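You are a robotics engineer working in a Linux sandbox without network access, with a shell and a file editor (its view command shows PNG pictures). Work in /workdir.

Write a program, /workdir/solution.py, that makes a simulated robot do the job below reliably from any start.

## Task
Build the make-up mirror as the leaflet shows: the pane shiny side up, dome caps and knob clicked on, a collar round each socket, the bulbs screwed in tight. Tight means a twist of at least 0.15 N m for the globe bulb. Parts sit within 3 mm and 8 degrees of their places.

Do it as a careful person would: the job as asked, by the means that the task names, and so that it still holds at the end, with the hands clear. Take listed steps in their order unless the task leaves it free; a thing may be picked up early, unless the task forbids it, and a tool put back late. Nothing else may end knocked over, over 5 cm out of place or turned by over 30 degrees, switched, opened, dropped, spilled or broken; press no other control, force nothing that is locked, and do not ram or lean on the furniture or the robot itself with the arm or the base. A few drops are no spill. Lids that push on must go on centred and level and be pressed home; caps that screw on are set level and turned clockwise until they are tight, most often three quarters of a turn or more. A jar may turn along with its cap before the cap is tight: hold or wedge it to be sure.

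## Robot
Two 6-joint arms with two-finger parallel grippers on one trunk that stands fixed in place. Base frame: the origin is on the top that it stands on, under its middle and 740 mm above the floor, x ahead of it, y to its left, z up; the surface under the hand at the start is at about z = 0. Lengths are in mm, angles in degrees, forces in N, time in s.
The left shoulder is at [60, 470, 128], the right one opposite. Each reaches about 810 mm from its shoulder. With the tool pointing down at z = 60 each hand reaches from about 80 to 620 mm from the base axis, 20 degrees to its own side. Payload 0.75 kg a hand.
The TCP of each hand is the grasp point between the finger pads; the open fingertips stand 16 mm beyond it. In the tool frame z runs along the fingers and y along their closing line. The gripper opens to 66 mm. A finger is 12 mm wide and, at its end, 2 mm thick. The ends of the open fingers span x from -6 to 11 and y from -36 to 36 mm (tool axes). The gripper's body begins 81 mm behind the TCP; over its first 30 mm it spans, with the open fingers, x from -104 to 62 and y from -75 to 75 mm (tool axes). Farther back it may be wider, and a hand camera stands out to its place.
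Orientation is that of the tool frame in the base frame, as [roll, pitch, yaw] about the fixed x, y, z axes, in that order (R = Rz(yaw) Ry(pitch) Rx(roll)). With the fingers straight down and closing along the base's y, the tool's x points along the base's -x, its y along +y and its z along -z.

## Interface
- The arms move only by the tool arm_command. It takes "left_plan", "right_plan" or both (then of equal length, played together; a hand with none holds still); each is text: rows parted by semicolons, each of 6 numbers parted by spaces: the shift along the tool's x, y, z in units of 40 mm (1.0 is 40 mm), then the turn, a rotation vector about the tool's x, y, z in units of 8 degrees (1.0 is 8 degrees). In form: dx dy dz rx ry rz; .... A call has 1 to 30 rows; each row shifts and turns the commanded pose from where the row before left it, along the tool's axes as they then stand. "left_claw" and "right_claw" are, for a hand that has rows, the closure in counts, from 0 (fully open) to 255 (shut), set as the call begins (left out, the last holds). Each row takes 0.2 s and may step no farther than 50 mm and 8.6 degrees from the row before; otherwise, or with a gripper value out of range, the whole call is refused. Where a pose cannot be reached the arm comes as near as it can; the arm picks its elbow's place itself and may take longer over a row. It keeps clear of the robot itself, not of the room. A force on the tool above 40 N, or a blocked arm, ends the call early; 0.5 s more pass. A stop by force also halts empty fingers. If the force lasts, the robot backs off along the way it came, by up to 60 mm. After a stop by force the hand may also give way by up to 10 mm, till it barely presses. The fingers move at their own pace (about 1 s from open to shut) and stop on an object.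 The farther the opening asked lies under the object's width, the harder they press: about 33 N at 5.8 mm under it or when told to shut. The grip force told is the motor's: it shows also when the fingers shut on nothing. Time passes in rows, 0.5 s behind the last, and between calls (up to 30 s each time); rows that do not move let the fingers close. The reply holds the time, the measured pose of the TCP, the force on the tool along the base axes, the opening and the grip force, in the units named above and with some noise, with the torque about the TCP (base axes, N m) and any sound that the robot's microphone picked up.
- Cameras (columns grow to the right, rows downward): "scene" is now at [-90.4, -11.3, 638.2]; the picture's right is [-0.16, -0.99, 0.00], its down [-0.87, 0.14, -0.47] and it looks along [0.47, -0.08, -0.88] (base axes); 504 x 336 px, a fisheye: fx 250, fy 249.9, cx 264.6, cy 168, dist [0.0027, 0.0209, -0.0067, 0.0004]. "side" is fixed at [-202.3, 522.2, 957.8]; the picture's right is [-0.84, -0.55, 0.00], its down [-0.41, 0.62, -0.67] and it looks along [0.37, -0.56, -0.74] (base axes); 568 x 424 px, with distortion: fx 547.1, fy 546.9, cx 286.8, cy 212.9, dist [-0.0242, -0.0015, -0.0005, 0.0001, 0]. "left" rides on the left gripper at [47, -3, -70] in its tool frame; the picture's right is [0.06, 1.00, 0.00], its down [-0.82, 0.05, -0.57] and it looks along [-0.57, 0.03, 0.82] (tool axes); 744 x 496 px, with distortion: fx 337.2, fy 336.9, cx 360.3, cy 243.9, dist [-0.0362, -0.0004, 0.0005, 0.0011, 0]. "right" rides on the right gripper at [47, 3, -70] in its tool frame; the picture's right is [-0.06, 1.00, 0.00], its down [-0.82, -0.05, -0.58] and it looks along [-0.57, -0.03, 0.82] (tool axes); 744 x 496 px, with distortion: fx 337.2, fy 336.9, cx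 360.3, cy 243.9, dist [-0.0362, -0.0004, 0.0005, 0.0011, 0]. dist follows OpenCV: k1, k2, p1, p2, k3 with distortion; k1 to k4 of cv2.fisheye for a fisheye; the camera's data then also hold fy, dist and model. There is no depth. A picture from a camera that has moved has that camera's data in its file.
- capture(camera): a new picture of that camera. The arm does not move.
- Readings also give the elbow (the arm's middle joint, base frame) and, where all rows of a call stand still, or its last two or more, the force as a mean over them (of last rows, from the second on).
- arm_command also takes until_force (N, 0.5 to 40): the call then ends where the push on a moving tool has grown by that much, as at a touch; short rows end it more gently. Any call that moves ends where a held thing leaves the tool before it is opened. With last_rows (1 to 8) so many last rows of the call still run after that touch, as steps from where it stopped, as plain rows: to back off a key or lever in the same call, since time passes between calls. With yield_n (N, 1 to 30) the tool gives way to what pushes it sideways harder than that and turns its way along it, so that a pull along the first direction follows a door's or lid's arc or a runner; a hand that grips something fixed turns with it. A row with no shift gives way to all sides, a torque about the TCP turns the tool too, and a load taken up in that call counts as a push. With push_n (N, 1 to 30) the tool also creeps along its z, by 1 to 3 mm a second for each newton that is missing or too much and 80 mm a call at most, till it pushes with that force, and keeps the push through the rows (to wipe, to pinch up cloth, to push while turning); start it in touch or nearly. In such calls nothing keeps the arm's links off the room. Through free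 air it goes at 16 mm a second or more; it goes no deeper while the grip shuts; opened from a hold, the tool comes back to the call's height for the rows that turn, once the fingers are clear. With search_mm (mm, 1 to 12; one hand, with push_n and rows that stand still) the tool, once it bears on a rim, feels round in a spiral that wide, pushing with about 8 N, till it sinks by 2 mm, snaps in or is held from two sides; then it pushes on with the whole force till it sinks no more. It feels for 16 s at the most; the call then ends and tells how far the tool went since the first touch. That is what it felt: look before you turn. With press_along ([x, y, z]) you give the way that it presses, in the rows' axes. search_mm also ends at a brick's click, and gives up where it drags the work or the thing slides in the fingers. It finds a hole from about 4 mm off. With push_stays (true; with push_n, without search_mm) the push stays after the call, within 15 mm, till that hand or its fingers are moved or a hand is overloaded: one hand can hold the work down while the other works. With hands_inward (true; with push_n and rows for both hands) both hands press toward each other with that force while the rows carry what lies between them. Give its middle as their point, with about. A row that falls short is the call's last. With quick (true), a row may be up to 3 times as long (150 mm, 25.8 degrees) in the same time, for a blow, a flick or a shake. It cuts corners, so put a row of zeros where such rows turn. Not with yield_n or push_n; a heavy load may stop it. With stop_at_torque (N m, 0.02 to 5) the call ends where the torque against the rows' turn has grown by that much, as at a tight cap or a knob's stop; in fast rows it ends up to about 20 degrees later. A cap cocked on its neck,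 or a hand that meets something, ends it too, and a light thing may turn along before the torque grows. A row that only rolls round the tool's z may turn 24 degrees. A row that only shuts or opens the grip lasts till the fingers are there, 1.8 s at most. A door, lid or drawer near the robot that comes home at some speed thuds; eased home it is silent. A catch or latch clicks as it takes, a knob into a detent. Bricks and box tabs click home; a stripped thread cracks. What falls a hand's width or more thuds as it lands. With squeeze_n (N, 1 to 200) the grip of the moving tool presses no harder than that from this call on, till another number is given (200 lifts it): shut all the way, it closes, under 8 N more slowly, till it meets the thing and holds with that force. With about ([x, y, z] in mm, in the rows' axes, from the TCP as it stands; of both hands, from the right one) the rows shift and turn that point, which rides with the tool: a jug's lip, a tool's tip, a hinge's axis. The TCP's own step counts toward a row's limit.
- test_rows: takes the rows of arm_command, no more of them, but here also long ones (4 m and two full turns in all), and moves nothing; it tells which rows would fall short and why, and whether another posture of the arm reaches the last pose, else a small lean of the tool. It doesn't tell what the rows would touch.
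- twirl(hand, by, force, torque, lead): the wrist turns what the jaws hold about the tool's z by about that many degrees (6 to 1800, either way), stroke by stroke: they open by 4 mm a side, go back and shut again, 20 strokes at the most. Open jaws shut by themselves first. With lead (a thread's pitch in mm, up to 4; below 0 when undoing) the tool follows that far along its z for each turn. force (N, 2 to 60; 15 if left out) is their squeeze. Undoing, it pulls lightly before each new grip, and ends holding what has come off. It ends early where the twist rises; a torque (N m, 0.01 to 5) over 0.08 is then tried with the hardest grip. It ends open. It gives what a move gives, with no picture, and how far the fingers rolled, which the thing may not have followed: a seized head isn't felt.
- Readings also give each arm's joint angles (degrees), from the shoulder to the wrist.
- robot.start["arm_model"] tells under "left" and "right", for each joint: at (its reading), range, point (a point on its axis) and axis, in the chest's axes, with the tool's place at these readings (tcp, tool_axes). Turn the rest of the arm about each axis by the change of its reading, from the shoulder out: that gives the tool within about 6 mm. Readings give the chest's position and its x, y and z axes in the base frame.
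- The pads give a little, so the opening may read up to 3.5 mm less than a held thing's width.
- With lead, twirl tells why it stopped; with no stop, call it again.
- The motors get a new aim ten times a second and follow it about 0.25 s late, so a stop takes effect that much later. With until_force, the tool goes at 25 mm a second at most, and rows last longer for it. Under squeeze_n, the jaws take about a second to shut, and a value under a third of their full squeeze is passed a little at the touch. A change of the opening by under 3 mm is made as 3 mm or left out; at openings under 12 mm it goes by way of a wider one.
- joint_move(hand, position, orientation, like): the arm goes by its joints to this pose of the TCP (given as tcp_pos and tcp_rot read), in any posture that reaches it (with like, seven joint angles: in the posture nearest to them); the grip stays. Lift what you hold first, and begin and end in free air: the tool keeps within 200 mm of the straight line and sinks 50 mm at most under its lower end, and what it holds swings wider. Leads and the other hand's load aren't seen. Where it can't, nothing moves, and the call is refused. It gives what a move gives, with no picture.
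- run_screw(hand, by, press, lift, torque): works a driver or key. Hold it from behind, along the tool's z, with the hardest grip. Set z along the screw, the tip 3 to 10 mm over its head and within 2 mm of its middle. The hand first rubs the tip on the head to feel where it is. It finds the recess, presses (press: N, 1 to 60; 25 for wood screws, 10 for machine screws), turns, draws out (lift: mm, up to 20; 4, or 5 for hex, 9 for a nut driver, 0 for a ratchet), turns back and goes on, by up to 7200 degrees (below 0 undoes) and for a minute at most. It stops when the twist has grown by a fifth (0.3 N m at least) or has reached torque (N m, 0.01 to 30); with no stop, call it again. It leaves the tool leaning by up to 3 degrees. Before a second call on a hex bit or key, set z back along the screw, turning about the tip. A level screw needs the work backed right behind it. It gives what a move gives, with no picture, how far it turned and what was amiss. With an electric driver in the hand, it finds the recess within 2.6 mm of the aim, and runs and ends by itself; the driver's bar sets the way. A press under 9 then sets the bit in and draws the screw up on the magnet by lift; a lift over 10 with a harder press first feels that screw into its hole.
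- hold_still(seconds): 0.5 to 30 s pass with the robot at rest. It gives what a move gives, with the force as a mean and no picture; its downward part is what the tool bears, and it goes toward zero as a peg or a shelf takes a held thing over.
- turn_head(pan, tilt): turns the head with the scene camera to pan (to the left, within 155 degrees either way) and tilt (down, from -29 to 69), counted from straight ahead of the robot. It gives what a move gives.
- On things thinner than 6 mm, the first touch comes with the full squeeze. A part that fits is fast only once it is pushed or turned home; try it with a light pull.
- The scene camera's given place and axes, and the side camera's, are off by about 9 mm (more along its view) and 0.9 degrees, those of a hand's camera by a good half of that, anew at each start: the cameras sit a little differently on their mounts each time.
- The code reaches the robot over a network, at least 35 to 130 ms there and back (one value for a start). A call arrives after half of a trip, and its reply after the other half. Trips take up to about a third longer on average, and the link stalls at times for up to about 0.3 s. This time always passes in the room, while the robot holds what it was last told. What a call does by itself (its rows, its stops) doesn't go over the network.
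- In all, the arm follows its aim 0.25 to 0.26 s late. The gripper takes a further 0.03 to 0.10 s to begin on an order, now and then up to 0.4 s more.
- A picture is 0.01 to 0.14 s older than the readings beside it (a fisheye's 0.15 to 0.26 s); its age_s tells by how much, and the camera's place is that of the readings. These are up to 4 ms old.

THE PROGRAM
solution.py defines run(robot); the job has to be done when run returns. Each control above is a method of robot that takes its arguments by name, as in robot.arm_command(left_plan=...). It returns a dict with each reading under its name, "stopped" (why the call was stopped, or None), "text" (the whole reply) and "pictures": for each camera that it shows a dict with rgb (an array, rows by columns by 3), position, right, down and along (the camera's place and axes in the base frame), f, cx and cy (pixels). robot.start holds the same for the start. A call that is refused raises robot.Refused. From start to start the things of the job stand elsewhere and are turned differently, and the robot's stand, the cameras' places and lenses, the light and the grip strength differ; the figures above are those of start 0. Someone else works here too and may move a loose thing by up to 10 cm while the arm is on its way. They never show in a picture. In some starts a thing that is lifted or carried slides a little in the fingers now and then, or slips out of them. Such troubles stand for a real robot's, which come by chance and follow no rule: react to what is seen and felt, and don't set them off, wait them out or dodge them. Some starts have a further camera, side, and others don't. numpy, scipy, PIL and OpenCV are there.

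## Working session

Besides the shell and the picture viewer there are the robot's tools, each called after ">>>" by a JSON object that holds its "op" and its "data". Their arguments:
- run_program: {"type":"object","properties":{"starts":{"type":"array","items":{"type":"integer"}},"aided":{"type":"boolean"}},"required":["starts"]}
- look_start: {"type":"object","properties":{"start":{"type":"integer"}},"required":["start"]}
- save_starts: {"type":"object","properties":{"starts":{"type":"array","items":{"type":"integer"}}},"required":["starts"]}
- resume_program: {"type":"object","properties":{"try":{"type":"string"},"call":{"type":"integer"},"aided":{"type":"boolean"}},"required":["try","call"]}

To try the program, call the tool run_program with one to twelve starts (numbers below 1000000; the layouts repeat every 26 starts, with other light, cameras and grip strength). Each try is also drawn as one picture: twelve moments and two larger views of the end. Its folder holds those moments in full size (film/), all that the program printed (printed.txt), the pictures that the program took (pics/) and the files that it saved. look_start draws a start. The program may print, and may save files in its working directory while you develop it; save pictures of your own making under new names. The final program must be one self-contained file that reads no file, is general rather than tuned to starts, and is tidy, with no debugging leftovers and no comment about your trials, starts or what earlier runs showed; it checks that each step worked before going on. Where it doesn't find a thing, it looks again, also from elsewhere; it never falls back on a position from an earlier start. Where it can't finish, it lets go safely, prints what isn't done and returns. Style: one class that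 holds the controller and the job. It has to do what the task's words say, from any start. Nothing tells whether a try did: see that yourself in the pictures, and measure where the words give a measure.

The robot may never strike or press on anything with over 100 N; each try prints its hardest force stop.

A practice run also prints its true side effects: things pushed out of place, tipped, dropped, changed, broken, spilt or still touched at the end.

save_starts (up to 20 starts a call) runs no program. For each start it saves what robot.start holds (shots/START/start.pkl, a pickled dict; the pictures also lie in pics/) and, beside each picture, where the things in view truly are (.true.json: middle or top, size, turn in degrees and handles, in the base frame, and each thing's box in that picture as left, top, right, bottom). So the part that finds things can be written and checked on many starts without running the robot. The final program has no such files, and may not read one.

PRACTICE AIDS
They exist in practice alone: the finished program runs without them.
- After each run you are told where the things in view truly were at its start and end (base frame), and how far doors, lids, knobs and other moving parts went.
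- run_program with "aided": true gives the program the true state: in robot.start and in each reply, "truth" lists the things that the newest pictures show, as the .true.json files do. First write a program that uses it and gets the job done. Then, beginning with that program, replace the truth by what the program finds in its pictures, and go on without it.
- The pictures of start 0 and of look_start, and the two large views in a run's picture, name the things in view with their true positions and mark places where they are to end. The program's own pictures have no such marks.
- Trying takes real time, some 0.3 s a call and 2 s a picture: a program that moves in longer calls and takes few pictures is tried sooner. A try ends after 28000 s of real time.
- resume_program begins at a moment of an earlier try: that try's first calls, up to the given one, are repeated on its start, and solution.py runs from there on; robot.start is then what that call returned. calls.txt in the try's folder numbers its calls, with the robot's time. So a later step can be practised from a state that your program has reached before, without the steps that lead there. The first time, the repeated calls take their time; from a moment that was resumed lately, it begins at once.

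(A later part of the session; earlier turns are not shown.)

>>> {"op": "run_program", "data": {"starts": [171,172,173,175,176,177,178,179,180,181,182,183]}}

```text
start 171: the program ran to its end; ended at 1841 s after 994 calls; force stops 0; side effects: none; picture: runs/043_start171/film.png
truly, at the start (base frame, mm): mirror frame middle [292.0, 30.0, 31.0], turned 178.0 degrees; mirror pane middle [431.0, 407.0, 33.0], turned -67.0 degrees; socket collar middle [290.0, -316.0, 8.0], turned -72.0 degrees; socket collar middle [652.0, -247.0, 8.0], turned -86.0 degrees; socket collar middle [147.0, -327.0, 8.0], turned -170.0 degrees; socket collar middle [242.0, -180.0, 8.0], turned 169.0 degrees; socket collar middle [323.0, -169.0, 8.0], turned 111.0 degrees; socket collar middle [558.0, -324.0, 8.0], turned 119.0 degrees; dome cap middle [144.0, 358.0, 8.0], turned -100.0 degrees; dome cap middle [457.0, 225.0, 8.0], turned -50.0 degrees; dome cap middle [153.0, 277.0, 8.0], turned 2.0 degrees; dome cap middle [313.0, 236.0, 8.0], turned -167.0 degrees; dimmer knob middle [75.0, 149.0, 9.0], turned -95.0 degrees; globe bulb middle [138.0, -173.0, 18.0], turned 23.0 degrees; globe bulb middle [393.0, -270.0, 48.0], turned -90.0 degrees; globe bulb middle [288.0, -469.0, 18.0], turned -52.0 degrees
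truly, at the end (base frame, mm): mirror frame middle [291.0, 30.0, 31.0], turned 178.0 degrees; mirror pane middle [291.0, 12.0, 51.0], turned 178.0 degrees; socket collar middle [162.0, 35.0, 40.0], turned -82.0 degrees; socket collar middle [164.0, 115.0, 40.0], turned 13.0 degrees; socket collar middle [424.0, 106.0, 40.0], turned -20.0 degrees; socket collar middle [159.0, -45.0, 40.0], turned 120.0 degrees; socket collar middle [418.0, -54.0, 40.0], turned 112.0 degrees; socket collar middle [421.0, 26.0, 40.0], turned -111.0 degrees; dome cap middle [354.0, -61.0, 61.0], turned 61.0 degrees; dome cap middle [359.0, 81.0, 61.0], turned -70.0 degrees; dome cap middle [227.0, 85.0, 61.0], turned 15.0 degrees; dome cap middle [222.0, -57.0, 61.0], turned -167.0 degrees; dimmer knob middle [294.0, 128.0, 44.0], turned -46.0 degrees; globe bulb middle [418.0, -54.0, 74.0], turned -122.0 degrees; globe bulb middle [421.0, 26.0, 74.0], turned -108.0 degrees; globe bulb middle [164.0, 114.0, 74.0], turned -56.0 degrees
the left arm was stopped: stopped in row 6 (left hand): the held thing left the tool; the commanded pose is now the measured one
the dome cap does not enter its seat
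the dome cap does not enter its seat
the dome cap does not enter its seat
the dome cap does not enter its seat
The mirror is built.

start 172: the program ran to its end; ended at 1425 s after 750 calls; force stops 0; side effects: none; picture: runs/043_start172/film.png
truly, at the start (base frame, mm): mirror frame middle [380.0, 166.0, 31.0], turned -93.0 degrees; mirror pane middle [441.0, 489.0, 33.0], turned -85.0 degrees; socket collar middle [263.0, -78.0, 8.0], turned 168.0 degrees; socket collar middle [56.0, -244.0, 8.0], turned -129.0 degrees; socket collar middle [242.0, -337.0, 8.0], turned -179.0 degrees; socket collar middle [439.0, -315.0, 8.0], turned -40.0 degrees; socket collar middle [157.0, -36.0, 8.0], turned 124.0 degrees; socket collar middle [255.0, -224.0, 8.0], turned -82.0 degrees; dome cap middle [92.0, 221.0, 8.0], turned 82.0 degrees; dome cap middle [237.0, 397.0, 8.0], turned 79.0 degrees; dome cap middle [150.0, 570.0, 8.0], turned -179.0 degrees; dome cap middle [154.0, 201.0, 8.0], turned -145.0 degrees; dimmer knob middle [137.0, 312.0, 9.0], turned 133.0 degrees; globe bulb middle [349.0, -355.0, 18.0], turned -16.0 degrees; globe bulb middle [592.0, -97.0, 18.0], turned 90.0 degrees; globe bulb middle [321.0, -210.0, 18.0], turned -99.0 degrees
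truly, at the end (base frame, mm): mirror frame middle [378.0, 167.0, 31.0], turned -93.0 degrees; mirror pane middle [395.0, 167.0, 51.0], turned -93.0 degrees; socket collar middle [371.0, 37.0, 40.0], turned -160.0 degrees; socket collar middle [306.0, 301.0, 40.0], turned -159.0 degrees; socket collar middle [385.0, 296.0, 40.0], turned -61.0 degrees; socket collar middle [291.0, 42.0, 40.0], turned 80.0 degrees; socket collar middle [451.0, 33.0, 40.0], turned -167.0 degrees; socket collar middle [466.0, 292.0, 40.0], turned 19.0 degrees; dome cap middle [471.0, 228.0, 61.0], turned -147.0 degrees; dome cap middle [329.0, 236.0, 61.0], turned 60.0 degrees; dome cap middle [321.0, 104.0, 61.0], turned -155.0 degrees; dimmer knob middle [280.0, 172.0, 44.0], turned 152.0 degrees; globe bulb middle [385.0, 297.0, 74.0], turned -63.0 degrees; globe bulb middle [465.0, 292.0, 74.0], turned -62.0 degrees; globe bulb middle [371.0, 37.0, 74.0], turned -124.0 degrees; globe bulb middle [291.0, 42.0, 74.0], turned -116.0 degrees
the left arm was stopped: stopped in row 6 (left hand): the held thing left the tool; the commanded pose is now the measured one
The mirror is built.

start 173: the program ran to its end; ended at 1303 s after 686 calls; force stops 0; side effects: none; picture: runs/043_start173/film.png
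truly, at the start (base frame, mm): mirror frame middle [338.0, 17.0, 31.0], turned -90.0 degrees; mirror pane middle [383.0, 312.0, 33.0], turned -91.0 degrees; socket collar middle [429.0, -504.0, 8.0], turned -123.0 degrees; socket collar middle [238.0, -347.0, 8.0], turned -74.0 degrees; socket collar middle [201.0, -444.0, 8.0], turned 105.0 degrees; socket collar middle [156.0, -284.0, 8.0], turned -143.0 degrees; socket collar middle [126.0, -201.0, 8.0], turned 23.0 degrees; socket collar middle [264.0, -268.0, 8.0], turned 159.0 degrees; dome cap middle [131.0, 269.0, 8.0], turned 37.0 degrees; dome cap middle [259.0, 371.0, 8.0], turned 58.0 degrees; dome cap middle [126.0, 7.0, 8.0], turned -103.0 degrees; dome cap middle [159.0, 132.0, 8.0], turned 144.0 degrees; dimmer knob middle [187.0, 460.0, 9.0], turned 24.0 degrees; globe bulb middle [552.0, -346.0, 18.0], turned 163.0 degrees; globe bulb middle [393.0, -320.0, 48.0], turned -90.0 degrees; globe bulb middle [303.0, -497.0, 18.0], turned -50.0 degrees
truly, at the end (base frame, mm): mirror frame middle [338.0, 17.0, 31.0], turned -90.0 degrees; mirror pane middle [356.0, 17.0, 51.0], turned -90.0 degrees; socket collar middle [339.0, -113.0, 40.0], turned -43.0 degrees; socket collar middle [259.0, -113.0, 40.0], turned -44.0 degrees; socket collar middle [338.0, 148.0, 40.0], turned 5.0 degrees; socket collar middle [419.0, -113.0, 40.0], turned 146.0 degrees; socket collar middle [258.0, 147.0, 40.0], turned -106.0 degrees; socket collar middle [419.0, 147.0, 40.0], turned -89.0 degrees; dome cap middle [285.0, -49.0, 61.0], turned 148.0 degrees; dome cap middle [285.0, 83.0, 61.0], turned 27.0 degrees; dome cap middle [427.0, -49.0, 61.0], turned -14.0 degrees; dome cap middle [427.0, 83.0, 61.0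], turned -156.0 degrees; dimmer knob middle [240.0, 17.0, 44.0], turned 24.0 degrees; globe bulb middle [418.0, 147.0, 74.0], turned -84.0 degrees; globe bulb middle [258.0, -113.0, 74.0], turned -74.0 degrees; globe bulb middle [338.0, -113.0, 74.0], turned -117.0 degrees
The mirror is built.

start 175: the program ran to its end; ended at 1443 s after 767 calls; force stops 0; side effects: none; picture: runs/043_start175/film.png
truly, at the start (base frame, mm): mirror frame middle [334.0, 31.0, 31.0], turned -90.0 degrees; mirror pane middle [384.0, 397.0, 33.0], turned -85.0 degrees; socket collar middle [309.0, -259.0, 8.0], turned 16.0 degrees; socket collar middle [217.0, -187.0, 8.0], turned 95.0 degrees; socket collar middle [64.0, -333.0, 8.0], turned -175.0 degrees; socket collar middle [295.0, -198.0, 8.0], turned -84.0 degrees; socket collar middle [516.0, 51.0, 8.0], turned -13.0 degrees; socket collar middle [352.0, -470.0, 8.0], turned 57.0 degrees; dome cap middle [505.0, 187.0, 8.0], turned -37.0 degrees; dome cap middle [165.0, 163.0, 8.0], turned -81.0 degrees; dome cap middle [121.0, 220.0, 8.0], turned 170.0 degrees; dimmer knob middle [511.0, 265.0, 9.0], turned 106.0 degrees; globe bulb middle [311.0, -321.0, 18.0], turned 142.0 degrees; globe bulb middle [238.0, -449.0, 18.0], turned -10.0 degrees; globe bulb middle [78.0, -196.0, 18.0], turned -51.0 degrees; globe bulb middle [672.0, -272.0, 18.0], turned 157.0 degrees
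truly, at the end (base frame, mm): mirror frame middle [335.0, 32.0, 31.0], turned -90.0 degrees; mirror pane middle [352.0, 32.0, 51.0], turned -90.0 degrees; socket collar middle [414.0, -99.0, 40.0], turned 26.0 degrees; socket collar middle [335.0, -98.0, 40.0], turned 84.0 degrees; socket collar middle [336.0, 161.0, 40.0], turned 136.0 degrees; socket collar middle [254.0, -99.0, 40.0], turned -83.0 degrees; socket collar middle [415.0, 161.0, 40.0], turned -22.0 degrees; socket collar middle [255.0, 163.0, 40.0], turned -12.0 degrees; dome cap middle [424.0, 97.0, 61.0], turned -47.0 degrees; dome cap middle [282.0, 98.0, 61.0], turned -72.0 degrees; dome cap middle [281.0, -34.0, 61.0], turned -118.0 degrees; dimmer knob middle [237.0, 32.0, 44.0], turned 87.0 degrees; globe bulb middle [414.0, -98.0, 74.0], turned -122.0 degrees; globe bulb middle [254.0, -98.0, 74.0], turned -120.0 degrees; globe bulb middle [415.0, 162.0, 74.0], turned -113.0 degrees; globe bulb middle [255.0, 162.0, 74.0], turned -76.0 degrees
the right arm cannot reach its goal
The mirror is built.

start 176: the program ran to its end; ended at 1456 s after 809 calls; force stops 0; side effects: none; picture: runs/043_start176/film.png
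truly, at the start (base frame, mm): mirror frame middle [345.0, 150.0, 31.0], turned -90.0 degrees; mirror pane middle [436.0, 493.0, 33.0], turned -96.0 degrees; socket collar middle [514.0, 61.0, 8.0], turned 60.0 degrees; socket collar middle [202.0, -156.0, 8.0], turned -92.0 degrees; socket collar middle [169.0, -342.0, 8.0], turned -61.0 degrees; socket collar middle [151.0, -53.0, 8.0], turned 103.0 degrees; socket collar middle [566.0, -146.0, 8.0], turned -165.0 degrees; socket collar middle [425.0, -333.0, 8.0], turned -163.0 degrees; dome cap middle [522.0, 309.0, 8.0], turned 35.0 degrees; dome cap middle [145.0, 139.0, 8.0], turned -78.0 degrees; dome cap middle [239.0, 391.0, 8.0], turned 141.0 degrees; dome cap middle [326.0, 644.0, 8.0], turned -155.0 degrees; dimmer knob middle [84.0, 331.0, 9.0], turned -153.0 degrees; globe bulb middle [85.0, -199.0, 18.0], turned 112.0 degrees; globe bulb middle [305.0, -316.0, 18.0], turned 110.0 degrees; globe bulb middle [319.0, -189.0, 18.0], turned 152.0 degrees
truly, at the end (base frame, mm): mirror frame middle [345.0, 150.0, 31.0], turned -90.0 degrees; mirror pane middle [363.0, 151.0, 51.0], turned -90.0 degrees; socket collar middle [425.0, 280.0, 40.0], turned 162.0 degrees; socket collar middle [345.0, 21.0, 40.0], turned -103.0 degrees; socket collar middle [344.0, 280.0, 40.0], turned 20.0 degrees; socket collar middle [265.0, 280.0, 40.0], turned 66.0 degrees; socket collar middle [426.0, 21.0, 40.0], turned -145.0 degrees; socket collar middle [265.0, 20.0, 40.0], turned -113.0 degrees; dome cap middle [434.0, 217.0, 61.0], turned 16.0 degrees; dome cap middle [292.0, 84.0, 61.0], turned -48.0 degrees; dome cap middle [292.0, 216.0, 61.0], turned 122.0 degrees; dome cap middle [434.0, 85.0, 61.0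], turned 135.0 degrees; dimmer knob middle [247.0, 150.0, 44.0], turned 37.0 degrees; globe bulb middle [345.0, 280.0, 74.0], turned -36.0 degrees; globe bulb middle [345.0, 20.0, 74.0], turned -169.0 degrees; globe bulb middle [265.0, 280.0, 74.0], turned 117.0 degrees
the collar is no longer where it was
The mirror is built.

start 177: the program ran to its end; ended at 1411 s after 738 calls; force stops 0; side effects: none; picture: runs/043_start177/film.png
truly, at the start (base frame, mm): mirror frame middle [348.0, 102.0, 31.0], turned -89.0 degrees; mirror pane middle [317.0, 460.0, 33.0], turned -80.0 degrees; socket collar middle [128.0, -13.0, 8.0], turned 148.0 degrees; socket collar middle [237.0, -182.0, 8.0], turned 7.0 degrees; socket collar middle [104.0, -171.0, 8.0], turned -152.0 degrees; socket collar middle [311.0, -145.0, 8.0], turned 152.0 degrees; socket collar middle [571.0, -88.0, 8.0], turned 49.0 degrees; socket collar middle [185.0, -366.0, 8.0], turned 119.0 degrees; dome cap middle [278.0, 312.0, 8.0], turned -74.0 degrees; dome cap middle [98.0, 200.0, 8.0], turned 153.0 degrees; dome cap middle [160.0, 92.0, 8.0], turned 108.0 degrees; dimmer knob middle [389.0, 322.0, 9.0], turned 88.0 degrees; globe bulb middle [326.0, -211.0, 18.0], turned -23.0 degrees; globe bulb middle [278.0, -327.0, 18.0], turned -112.0 degrees; globe bulb middle [601.0, -222.0, 18.0], turned 160.0 degrees; globe bulb middle [279.0, -402.0, 18.0], turned 53.0 degrees
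truly, at the end (base frame, mm): mirror frame middle [347.0, 102.0, 31.0], turned -89.0 degrees; mirror pane middle [365.0, 104.0, 51.0], turned -89.0 degrees; socket collar middle [265.0, 231.0, 40.0], turned 88.0 degrees; socket collar middle [349.0, -28.0, 40.0], turned 8.0 degrees; socket collar middle [346.0, 232.0, 40.0], turned -174.0 degrees; socket collar middle [269.0, -29.0, 40.0], turned 169.0 degrees; socket collar middle [427.0, 233.0, 40.0], turned 167.0 degrees; socket collar middle [429.0, -26.0, 40.0], turned -102.0 degrees; dome cap middle [294.0, 168.0, 61.0], turned -95.0 degrees; dome cap middle [436.0, 169.0, 61.0], turned -89.0 degrees; dome cap middle [295.0, 36.0, 61.0], turned 159.0 degrees; dimmer knob middle [249.0, 101.0, 44.0], turned -11.0 degrees; globe bulb middle [349.0, -28.0, 74.0], turned -121.0 degrees; globe bulb middle [429.0, -27.0, 74.0], turned -123.0 degrees; globe bulb middle [346.0, 232.0, 74.0], turned -36.0 degrees; globe bulb middle [426.0, 233.0, 74.0], turned -74.0 degrees
the right arm was stopped: stopped in row 5 (right hand): the held thing left the tool; the commanded pose is now the measured one
The mirror is built.

start 178: the program ran to its end; ended at 1341 s after 753 calls; force stops 0; side effects: none; picture: runs/043_start178/film.png
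truly, at the start (base frame, mm): mirror frame middle [345.0, 150.0, 31.0], turned -90.0 degrees; mirror pane middle [398.0, 498.0, 33.0], turned -98.0 degrees; socket collar middle [516.0, 146.0, 8.0], turned 102.0 degrees; socket collar middle [139.0, 62.0, 8.0], turned 45.0 degrees; socket collar middle [148.0, -227.0, 8.0], turned 127.0 degrees; socket collar middle [131.0, -39.0, 8.0], turned -47.0 degrees; socket collar middle [432.0, -372.0, 8.0], turned -42.0 degrees; socket collar middle [179.0, -324.0, 8.0], turned 174.0 degrees; dome cap middle [134.0, 201.0, 8.0], turned -83.0 degrees; dome cap middle [449.0, 362.0, 8.0], turned 15.0 degrees; dome cap middle [232.0, 430.0, 8.0], turned 137.0 degrees; dome cap middle [356.0, 375.0, 8.0], turned 77.0 degrees; dimmer knob middle [176.0, 242.0, 9.0], turned 66.0 degrees; globe bulb middle [324.0, -101.0, 18.0], turned -99.0 degrees; globe bulb middle [587.0, -135.0, 18.0], turned -18.0 degrees; globe bulb middle [260.0, -365.0, 18.0], turned -164.0 degrees
truly, at the end (base frame, mm): mirror frame middle [345.0, 150.0, 31.0], turned -90.0 degrees; mirror pane middle [362.0, 151.0, 51.0], turned -90.0 degrees; socket collar middle [345.0, 21.0, 40.0], turned 52.0 degrees; socket collar middle [266.0, 281.0, 40.0], turned 4.0 degrees; socket collar middle [425.0, 21.0, 40.0], turned -35.0 degrees; socket collar middle [426.0, 281.0, 40.0], turned -37.0 degrees; socket collar middle [265.0, 21.0, 40.0], turned -30.0 degrees; socket collar middle [346.0, 280.0, 40.0], turned -75.0 degrees; dome cap middle [434.0, 84.0, 61.0], turned 36.0 degrees; dome cap middle [434.0, 216.0, 61.0], turned -5.0 degrees; dome cap middle [292.0, 84.0, 61.0], turned 147.0 degrees; dome cap middle [292.0, 216.0, 61.0], turned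 46.0 degrees; dimmer knob middle [247.0, 150.0, 44.0], turned 65.0 degrees; globe bulb middle [345.0, 280.0, 74.0], turned -69.0 degrees; globe bulb middle [425.0, 20.0, 74.0], turned -69.0 degrees; globe bulb middle [345.0, 20.0, 74.0], turned -110.0 degrees
the dome cap is no longer where it was
the left arm stays 3 mm off its goal
The mirror is built.

start 179: the program ran to its end; ended at 1580 s after 880 calls; force stops 0; side effects: none; picture: runs/043_start179/film.png
truly, at the start (base frame, mm): mirror frame middle [344.0, 55.0, 31.0], turned -94.0 degrees; mirror pane middle [466.0, 378.0, 33.0], turned -96.0 degrees; socket collar middle [134.0, -44.0, 8.0], turned -59.0 degrees; socket collar middle [249.0, -293.0, 8.0], turned -133.0 degrees; socket collar middle [47.0, -180.0, 8.0], turned 23.0 degrees; socket collar middle [294.0, -224.0, 8.0], turned 167.0 degrees; socket collar middle [454.0, -414.0, 8.0], turned -122.0 degrees; socket collar middle [195.0, -393.0, 8.0], turned -29.0 degrees; dome cap middle [286.0, 347.0, 8.0], turned 163.0 degrees; dome cap middle [327.0, 367.0, 8.0], turned 94.0 degrees; dome cap middle [203.0, 276.0, 8.0], turned 55.0 degrees; dome cap middle [322.0, 455.0, 8.0], turned -86.0 degrees; dimmer knob middle [408.0, 469.0, 9.0], turned -97.0 degrees; globe bulb middle [328.0, -354.0, 18.0], turned -15.0 degrees; globe bulb middle [173.0, -235.0, 18.0], turned 16.0 degrees; globe bulb middle [353.0, -448.0, 18.0], turned -44.0 degrees
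truly, at the end (base frame, mm): mirror frame middle [344.0, 55.0, 31.0], turned -94.0 degrees; mirror pane middle [362.0, 54.0, 51.0], turned -94.0 degrees; socket collar middle [432.0, 179.0, 40.0], turned -43.0 degrees; socket collar middle [416.0, -80.0, 40.0], turned -131.0 degrees; socket collar middle [353.0, 184.0, 40.0], turned 15.0 degrees; socket collar middle [256.0, -69.0, 40.0], turned -177.0 degrees; socket collar middle [337.0, -75.0, 40.0], turned -114.0 degrees; socket collar middle [273.0, 190.0, 40.0], turned -168.0 degrees; dome cap middle [437.0, 115.0, 61.0], turned 74.0 degrees; dome cap middle [296.0, 124.0, 61.0], turned 55.0 degrees; dome cap middle [429.0, -17.0, 61.0], turned 64.0 degrees; dimmer knob middle [247.0, 61.0, 44.0], turned -168.0 degrees; globe bulb middle [256.0, -70.0, 74.0], turned 162.0 degrees; globe bulb middle [353.0, 184.0, 74.0], turned -94.0 degrees; globe bulb middle [336.0, -75.0, 74.0], turned -130.0 degrees; globe bulb middle [416.0, -80.0, 74.0], turned -137.0 degrees
the right arm was stopped: stopped in row 6 (right hand): the held thing left the tool; the commanded pose is now the measured one
The mirror is built.

start 180: the program ran to its end; ended at 1429 s after 769 calls; force stops 0; side effects: none; picture: runs/043_start180/film.png
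truly, at the start (base frame, mm): mirror frame middle [320.0, 160.0, 31.0], turned -96.0 degrees; mirror pane middle [462.0, 487.0, 33.0], turned -82.0 degrees; socket collar middle [95.0, 2.0, 8.0], turned -16.0 degrees; socket collar middle [70.0, -195.0, 8.0], turned 31.0 degrees; socket collar middle [85.0, -119.0, 8.0], turned 152.0 degrees; socket collar middle [576.0, -160.0, 8.0], turned -145.0 degrees; socket collar middle [202.0, -135.0, 8.0], turned -172.0 degrees; socket collar middle [244.0, -221.0, 8.0], turned -129.0 degrees; dome cap middle [194.0, 486.0, 8.0], turned -11.0 degrees; dome cap middle [95.0, 333.0, 8.0], turned -171.0 degrees; dome cap middle [99.0, 249.0, 8.0], turned -176.0 degrees; dome cap middle [311.0, 473.0, 8.0], turned -45.0 degrees; dimmer knob middle [267.0, 439.0, 9.0], turned 15.0 degrees; globe bulb middle [338.0, -215.0, 26.0], turned 179.0 degrees; globe bulb middle [378.0, -332.0, 18.0], turned -88.0 degrees; globe bulb middle [156.0, -278.0, 18.0], turned 102.0 degrees
truly, at the end (base frame, mm): mirror frame middle [320.0, 160.0, 31.0], turned -96.0 degrees; mirror pane middle [338.0, 159.0, 51.0], turned -96.0 degrees; socket collar middle [255.0, 298.0, 40.0], turned -76.0 degrees; socket collar middle [413.0, 280.0, 40.0], turned 101.0 degrees; socket collar middle [334.0, 289.0, 40.0], turned 142.0 degrees; socket collar middle [385.0, 22.0, 40.0], turned -114.0 degrees; socket collar middle [306.0, 30.0, 40.0], turned -152.0 degrees; socket collar middle [227.0, 39.0, 40.0], turned 162.0 degrees; dome cap middle [401.0, 85.0, 61.0], turned 128.0 degrees; dome cap middle [415.0, 216.0, 61.0], turned -160.0 degrees; dome cap middle [260.0, 100.0, 61.0], turned 142.0 degrees; dome cap middle [274.0, 231.0, 61.0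], turned -96.0 degrees; dimmer knob middle [222.0, 170.0, 44.0], turned -45.0 degrees; globe bulb middle [254.0, 298.0, 74.0], turned -38.0 degrees; globe bulb middle [413.0, 280.0, 74.0], turned -158.0 degrees; globe bulb middle [334.0, 289.0, 74.0], turned 153.0 degrees
the bulb cannot be laid down here
The mirror is built.

start 181: the program ran to its end; ended at 1480 s after 810 calls; force stops 0; side effects: none; picture: runs/043_start181/film.png
truly, at the start (base frame, mm): mirror frame middle [376.0, 56.0, 31.0], turned -88.0 degrees; mirror pane middle [365.0, 346.0, 33.0], turned -93.0 degrees; socket collar middle [241.0, -314.0, 8.0], turned 90.0 degrees; socket collar middle [296.0, -170.0, 8.0], turned 125.0 degrees; socket collar middle [232.0, -185.0, 8.0], turned -13.0 degrees; socket collar middle [130.0, -193.0, 8.0], turned 16.0 degrees; socket collar middle [319.0, -414.0, 8.0], turned 118.0 degrees; socket collar middle [249.0, -437.0, 8.0], turned 36.0 degrees; dome cap middle [230.0, 286.0, 8.0], turned -68.0 degrees; dome cap middle [205.0, -16.0, 8.0], turned 162.0 degrees; dome cap middle [61.0, 201.0, 8.0], turned 143.0 degrees; dimmer knob middle [113.0, 67.0, 9.0], turned 96.0 degrees; globe bulb middle [315.0, -314.0, 18.0], turned -113.0 degrees; globe bulb middle [437.0, -460.0, 18.0], turned -37.0 degrees; globe bulb middle [39.0, -217.0, 18.0], turned 125.0 degrees; globe bulb middle [467.0, -196.0, 48.0], turned -90.0 degrees
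truly, at the end (base frame, mm): mirror frame middle [376.0, 56.0, 31.0], turned -88.0 degrees; mirror pane middle [394.0, 58.0, 51.0], turned -88.0 degrees; socket collar middle [380.0, -73.0, 40.0], turned 108.0 degrees; socket collar middle [301.0, -76.0, 40.0], turned 135.0 degrees; socket collar middle [460.0, -72.0, 40.0], turned -104.0 degrees; socket collar middle [291.0, 184.0, 40.0], turned -134.0 degrees; socket collar middle [371.0, 186.0, 40.0], turned 173.0 degrees; socket collar middle [451.0, 189.0, 40.0], turned 76.0 degrees; dome cap middle [320.0, 120.0, 61.0], turned -77.0 degrees; dome cap middle [325.0, -12.0, 61.0], turned -169.0 degrees; dome cap middle [462.0, 125.0, 61.0], turned -67.0 degrees; dimmer knob middle [278.0, 53.0, 44.0], turned 76.0 degrees; globe bulb middle [300.0, -77.0, 74.0], turned -153.0 degrees; globe bulb middle [291.0, 183.0, 74.0], turned -88.0 degrees; globe bulb middle [451.0, 189.0, 74.0], turned 161.0 degrees; globe bulb middle [380.0, -74.0, 74.0], turned -69.0 degrees
the collar is no longer where it was
the right arm was stopped: stopped in row 5 (right hand): the held thing left the tool; the commanded pose is now the measured one
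the right arm was stopped: stopped in row 6 (right hand): the held thing left the tool; the commanded pose is now the measured one
The mirror is built.

start 182: the program ran to its end; ended at 1458 s after 800 calls; force stops 0; side effects: none; picture: runs/043_start182/film.png
truly, at the start (base frame, mm): mirror frame middle [326.0, -133.0, 31.0], turned -89.0 degrees; mirror pane middle [456.0, 193.0, 33.0], turned -88.0 degrees; socket collar middle [188.0, -418.0, 8.0], turned 68.0 degrees; socket collar middle [655.0, -400.0, 8.0], turned 86.0 degrees; socket collar middle [270.0, -423.0, 8.0], turned -12.0 degrees; socket collar middle [61.0, -234.0, 8.0], turned -155.0 degrees; socket collar middle [438.0, -651.0, 8.0], turned -72.0 degrees; socket collar middle [177.0, -613.0, 8.0], turned 61.0 degrees; dome cap middle [111.0, -127.0, 8.0], turned 49.0 degrees; dome cap middle [174.0, 94.0, 8.0], turned 177.0 degrees; dome cap middle [69.0, 141.0, 8.0], turned 53.0 degrees; dome cap middle [262.0, 118.0, 8.0], turned 88.0 degrees; dimmer knob middle [323.0, 188.0, 9.0], turned 58.0 degrees; globe bulb middle [650.0, -491.0, 18.0], turned 145.0 degrees; globe bulb middle [256.0, -519.0, 18.0], turned -90.0 degrees; globe bulb middle [288.0, -674.0, 18.0], turned 5.0 degrees
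truly, at the end (base frame, mm): mirror frame middle [325.0, -133.0, 31.0], turned -89.0 degrees; mirror pane middle [344.0, -132.0, 51.0], turned -89.0 degrees; socket collar middle [323.0, -3.0, 40.0], turned -22.0 degrees; socket collar middle [327.0, -263.0, 40.0], turned -2.0 degrees; socket collar middle [243.0, -4.0, 40.0], turned 124.0 degrees; socket collar middle [408.0, -262.0, 40.0], turned -11.0 degrees; socket collar middle [248.0, -264.0, 40.0], turned 170.0 degrees; dome cap middle [273.0, -200.0, 61.0], turned 100.0 degrees; dome cap middle [413.0, -66.0, 61.0], turned 89.0 degrees; dome cap middle [415.0, -198.0, 61.0], turned 23.0 degrees; dome cap middle [271.0, -68.0, 61.0], turned 77.0 degrees; dimmer knob middle [227.0, -135.0, 44.0], turned 2.0 degrees; globe bulb middle [243.0, -5.0, 74.0], turned -158.0 degrees; globe bulb middle [403.0, -2.0, 74.0], turned -142.0 degrees; globe bulb middle [327.0, -263.0, 74.0], turned -99.0 degrees; globe bulb middle [323.0, -3.0, 74.0], turned -116.0 degrees
the knob is no longer where it was
The mirror is built.

start 183: the program ran to its end; ended at 1465 s after 797 calls; force stops 0; side effects: none; picture: runs/043_start183/film.png
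truly, at the start (base frame, mm): mirror frame middle [345.0, 100.0, 31.0], turned -90.0 degrees; mirror pane middle [434.0, 449.0, 33.0], turned -85.0 degrees; socket collar middle [266.0, -381.0, 8.0], turned -10.0 degrees; socket collar middle [341.0, -366.0, 8.0], turned -5.0 degrees; socket collar middle [254.0, -274.0, 8.0], turned -91.0 degrees; socket collar middle [78.0, -106.0, 8.0], turned -66.0 degrees; socket collar middle [164.0, -56.0, 8.0], turned -103.0 degrees; socket collar middle [160.0, -141.0, 8.0], turned -11.0 degrees; dome cap middle [306.0, 508.0, 8.0], turned 159.0 degrees; dome cap middle [51.0, 203.0, 8.0], turned 99.0 degrees; dome cap middle [308.0, 337.0, 8.0], turned 113.0 degrees; dome cap middle [225.0, 331.0, 8.0], turned 40.0 degrees; dimmer knob middle [269.0, 434.0, 9.0], turned 116.0 degrees; globe bulb middle [625.0, -198.0, 18.0], turned -80.0 degrees; globe bulb middle [329.0, -264.0, 18.0], turned -101.0 degrees; globe bulb middle [230.0, -158.0, 18.0], turned 120.0 degrees
truly, at the end (base frame, mm): mirror frame middle [345.0, 100.0, 31.0], turned -90.0 degrees; mirror pane middle [363.0, 101.0, 51.0], turned -90.0 degrees; socket collar middle [266.0, 231.0, 40.0], turned 19.0 degrees; socket collar middle [343.0, -30.0, 40.0], turned 34.0 degrees; socket collar middle [264.0, -29.0, 40.0], turned -70.0 degrees; socket collar middle [346.0, 230.0, 40.0], turned -56.0 degrees; socket collar middle [426.0, 230.0, 40.0], turned -78.0 degrees; socket collar middle [424.0, -30.0, 40.0], turned -100.0 degrees; dome cap middle [291.0, 35.0, 61.0], turned 88.0 degrees; dome cap middle [433.0, 34.0, 61.0], turned -139.0 degrees; dome cap middle [292.0, 167.0, 61.0], turned 92.0 degrees; dome cap middle [434.0, 166.0, 61.0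], turned 39.0 degrees; dimmer knob middle [247.0, 101.0, 44.0], turned 6.0 degrees; globe bulb middle [345.0, 230.0, 74.0], turned -68.0 degrees; globe bulb middle [425.0, 230.0, 74.0], turned -166.0 degrees; globe bulb middle [264.0, -29.0, 74.0], turned -114.0 degrees
the collar is no longer where it was
the right arm was stopped: stopped in row 6 (right hand): the held thing left the tool; the commanded pose is now the measured one
The mirror is built.
```

```bash
cd /workdir; cp solution.py /workdir/tmp/final_v8.py; python dev/ends.py 43; cat dev/ends.py; ls runs/043_start171 | head; wc -l runs/043_start171/calls.txt; head -5 runs/043_start171/calls.txt | cut -c1-300
```

```text
import sys,glob
from PIL import Image, ImageDraw
runs=sorted(glob.glob('/workdir/runs/%s_*'%sys.argv[1]))
tiles=[]
for r in runs:
    f=sorted(glob.glob(r+'/film/*.png'))[-1]
    im=Image.open(f).convert('RGB'); w,h=im.size
    t=im.crop((int(w*.22),int(h*.2),int(w*.78),int(h*.75))).resize((480,315),Image.LANCZOS)
    ImageDraw.Draw(t).text((4,4),r.split('/')[-1],fill=(255,0,0)); tiles.append(t)
S=Image.new('RGB',(480*3,315*((len(tiles)+2)//3)))
for i,t in enumerate(tiles): S.paste(t,(480*(i%3),315*(i//3)))
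S.save('/workdir/tmp/ends.png')
calls.txt
film
film.png
pics
printed.txt
solution.py
994 runs/043_start171/calls.txt
1 3.2 s arm_command
2 6.4 s arm_command
3 7.7 s turn_head
4 7.8 s capture
5 12.6 s arm_commandTraceback (most recent call last):
    fh = fp.fileno()
         ^^^^^^^^^
AttributeError: '_idat' object has no attribute 'fileno'

During handling of the above exception, another exception occurred:

Traceback (most recent call last):
  File "/workdir/dev/ends.py", line 12, in <module>
    S.save('/workdir/tmp/ends.png')
    ~~~~~~^^^^^^^^^^^^^^^^^^^^^^^^^
ValueError: cannot write empty image
```

View /workdir/tmp/ends.png

```bash
cd /workdir; python dev/ends.py 043; ls runs/043_start171/pics | head -5; ls runs/043_start171/pics | wc -l; df -h /workdir | tail -1
```

```text
000_left.json
000_left.png
000_right.json
000_right.png
000_scene.json
222
/dev/vda        252G   14G   68G  17% /
```

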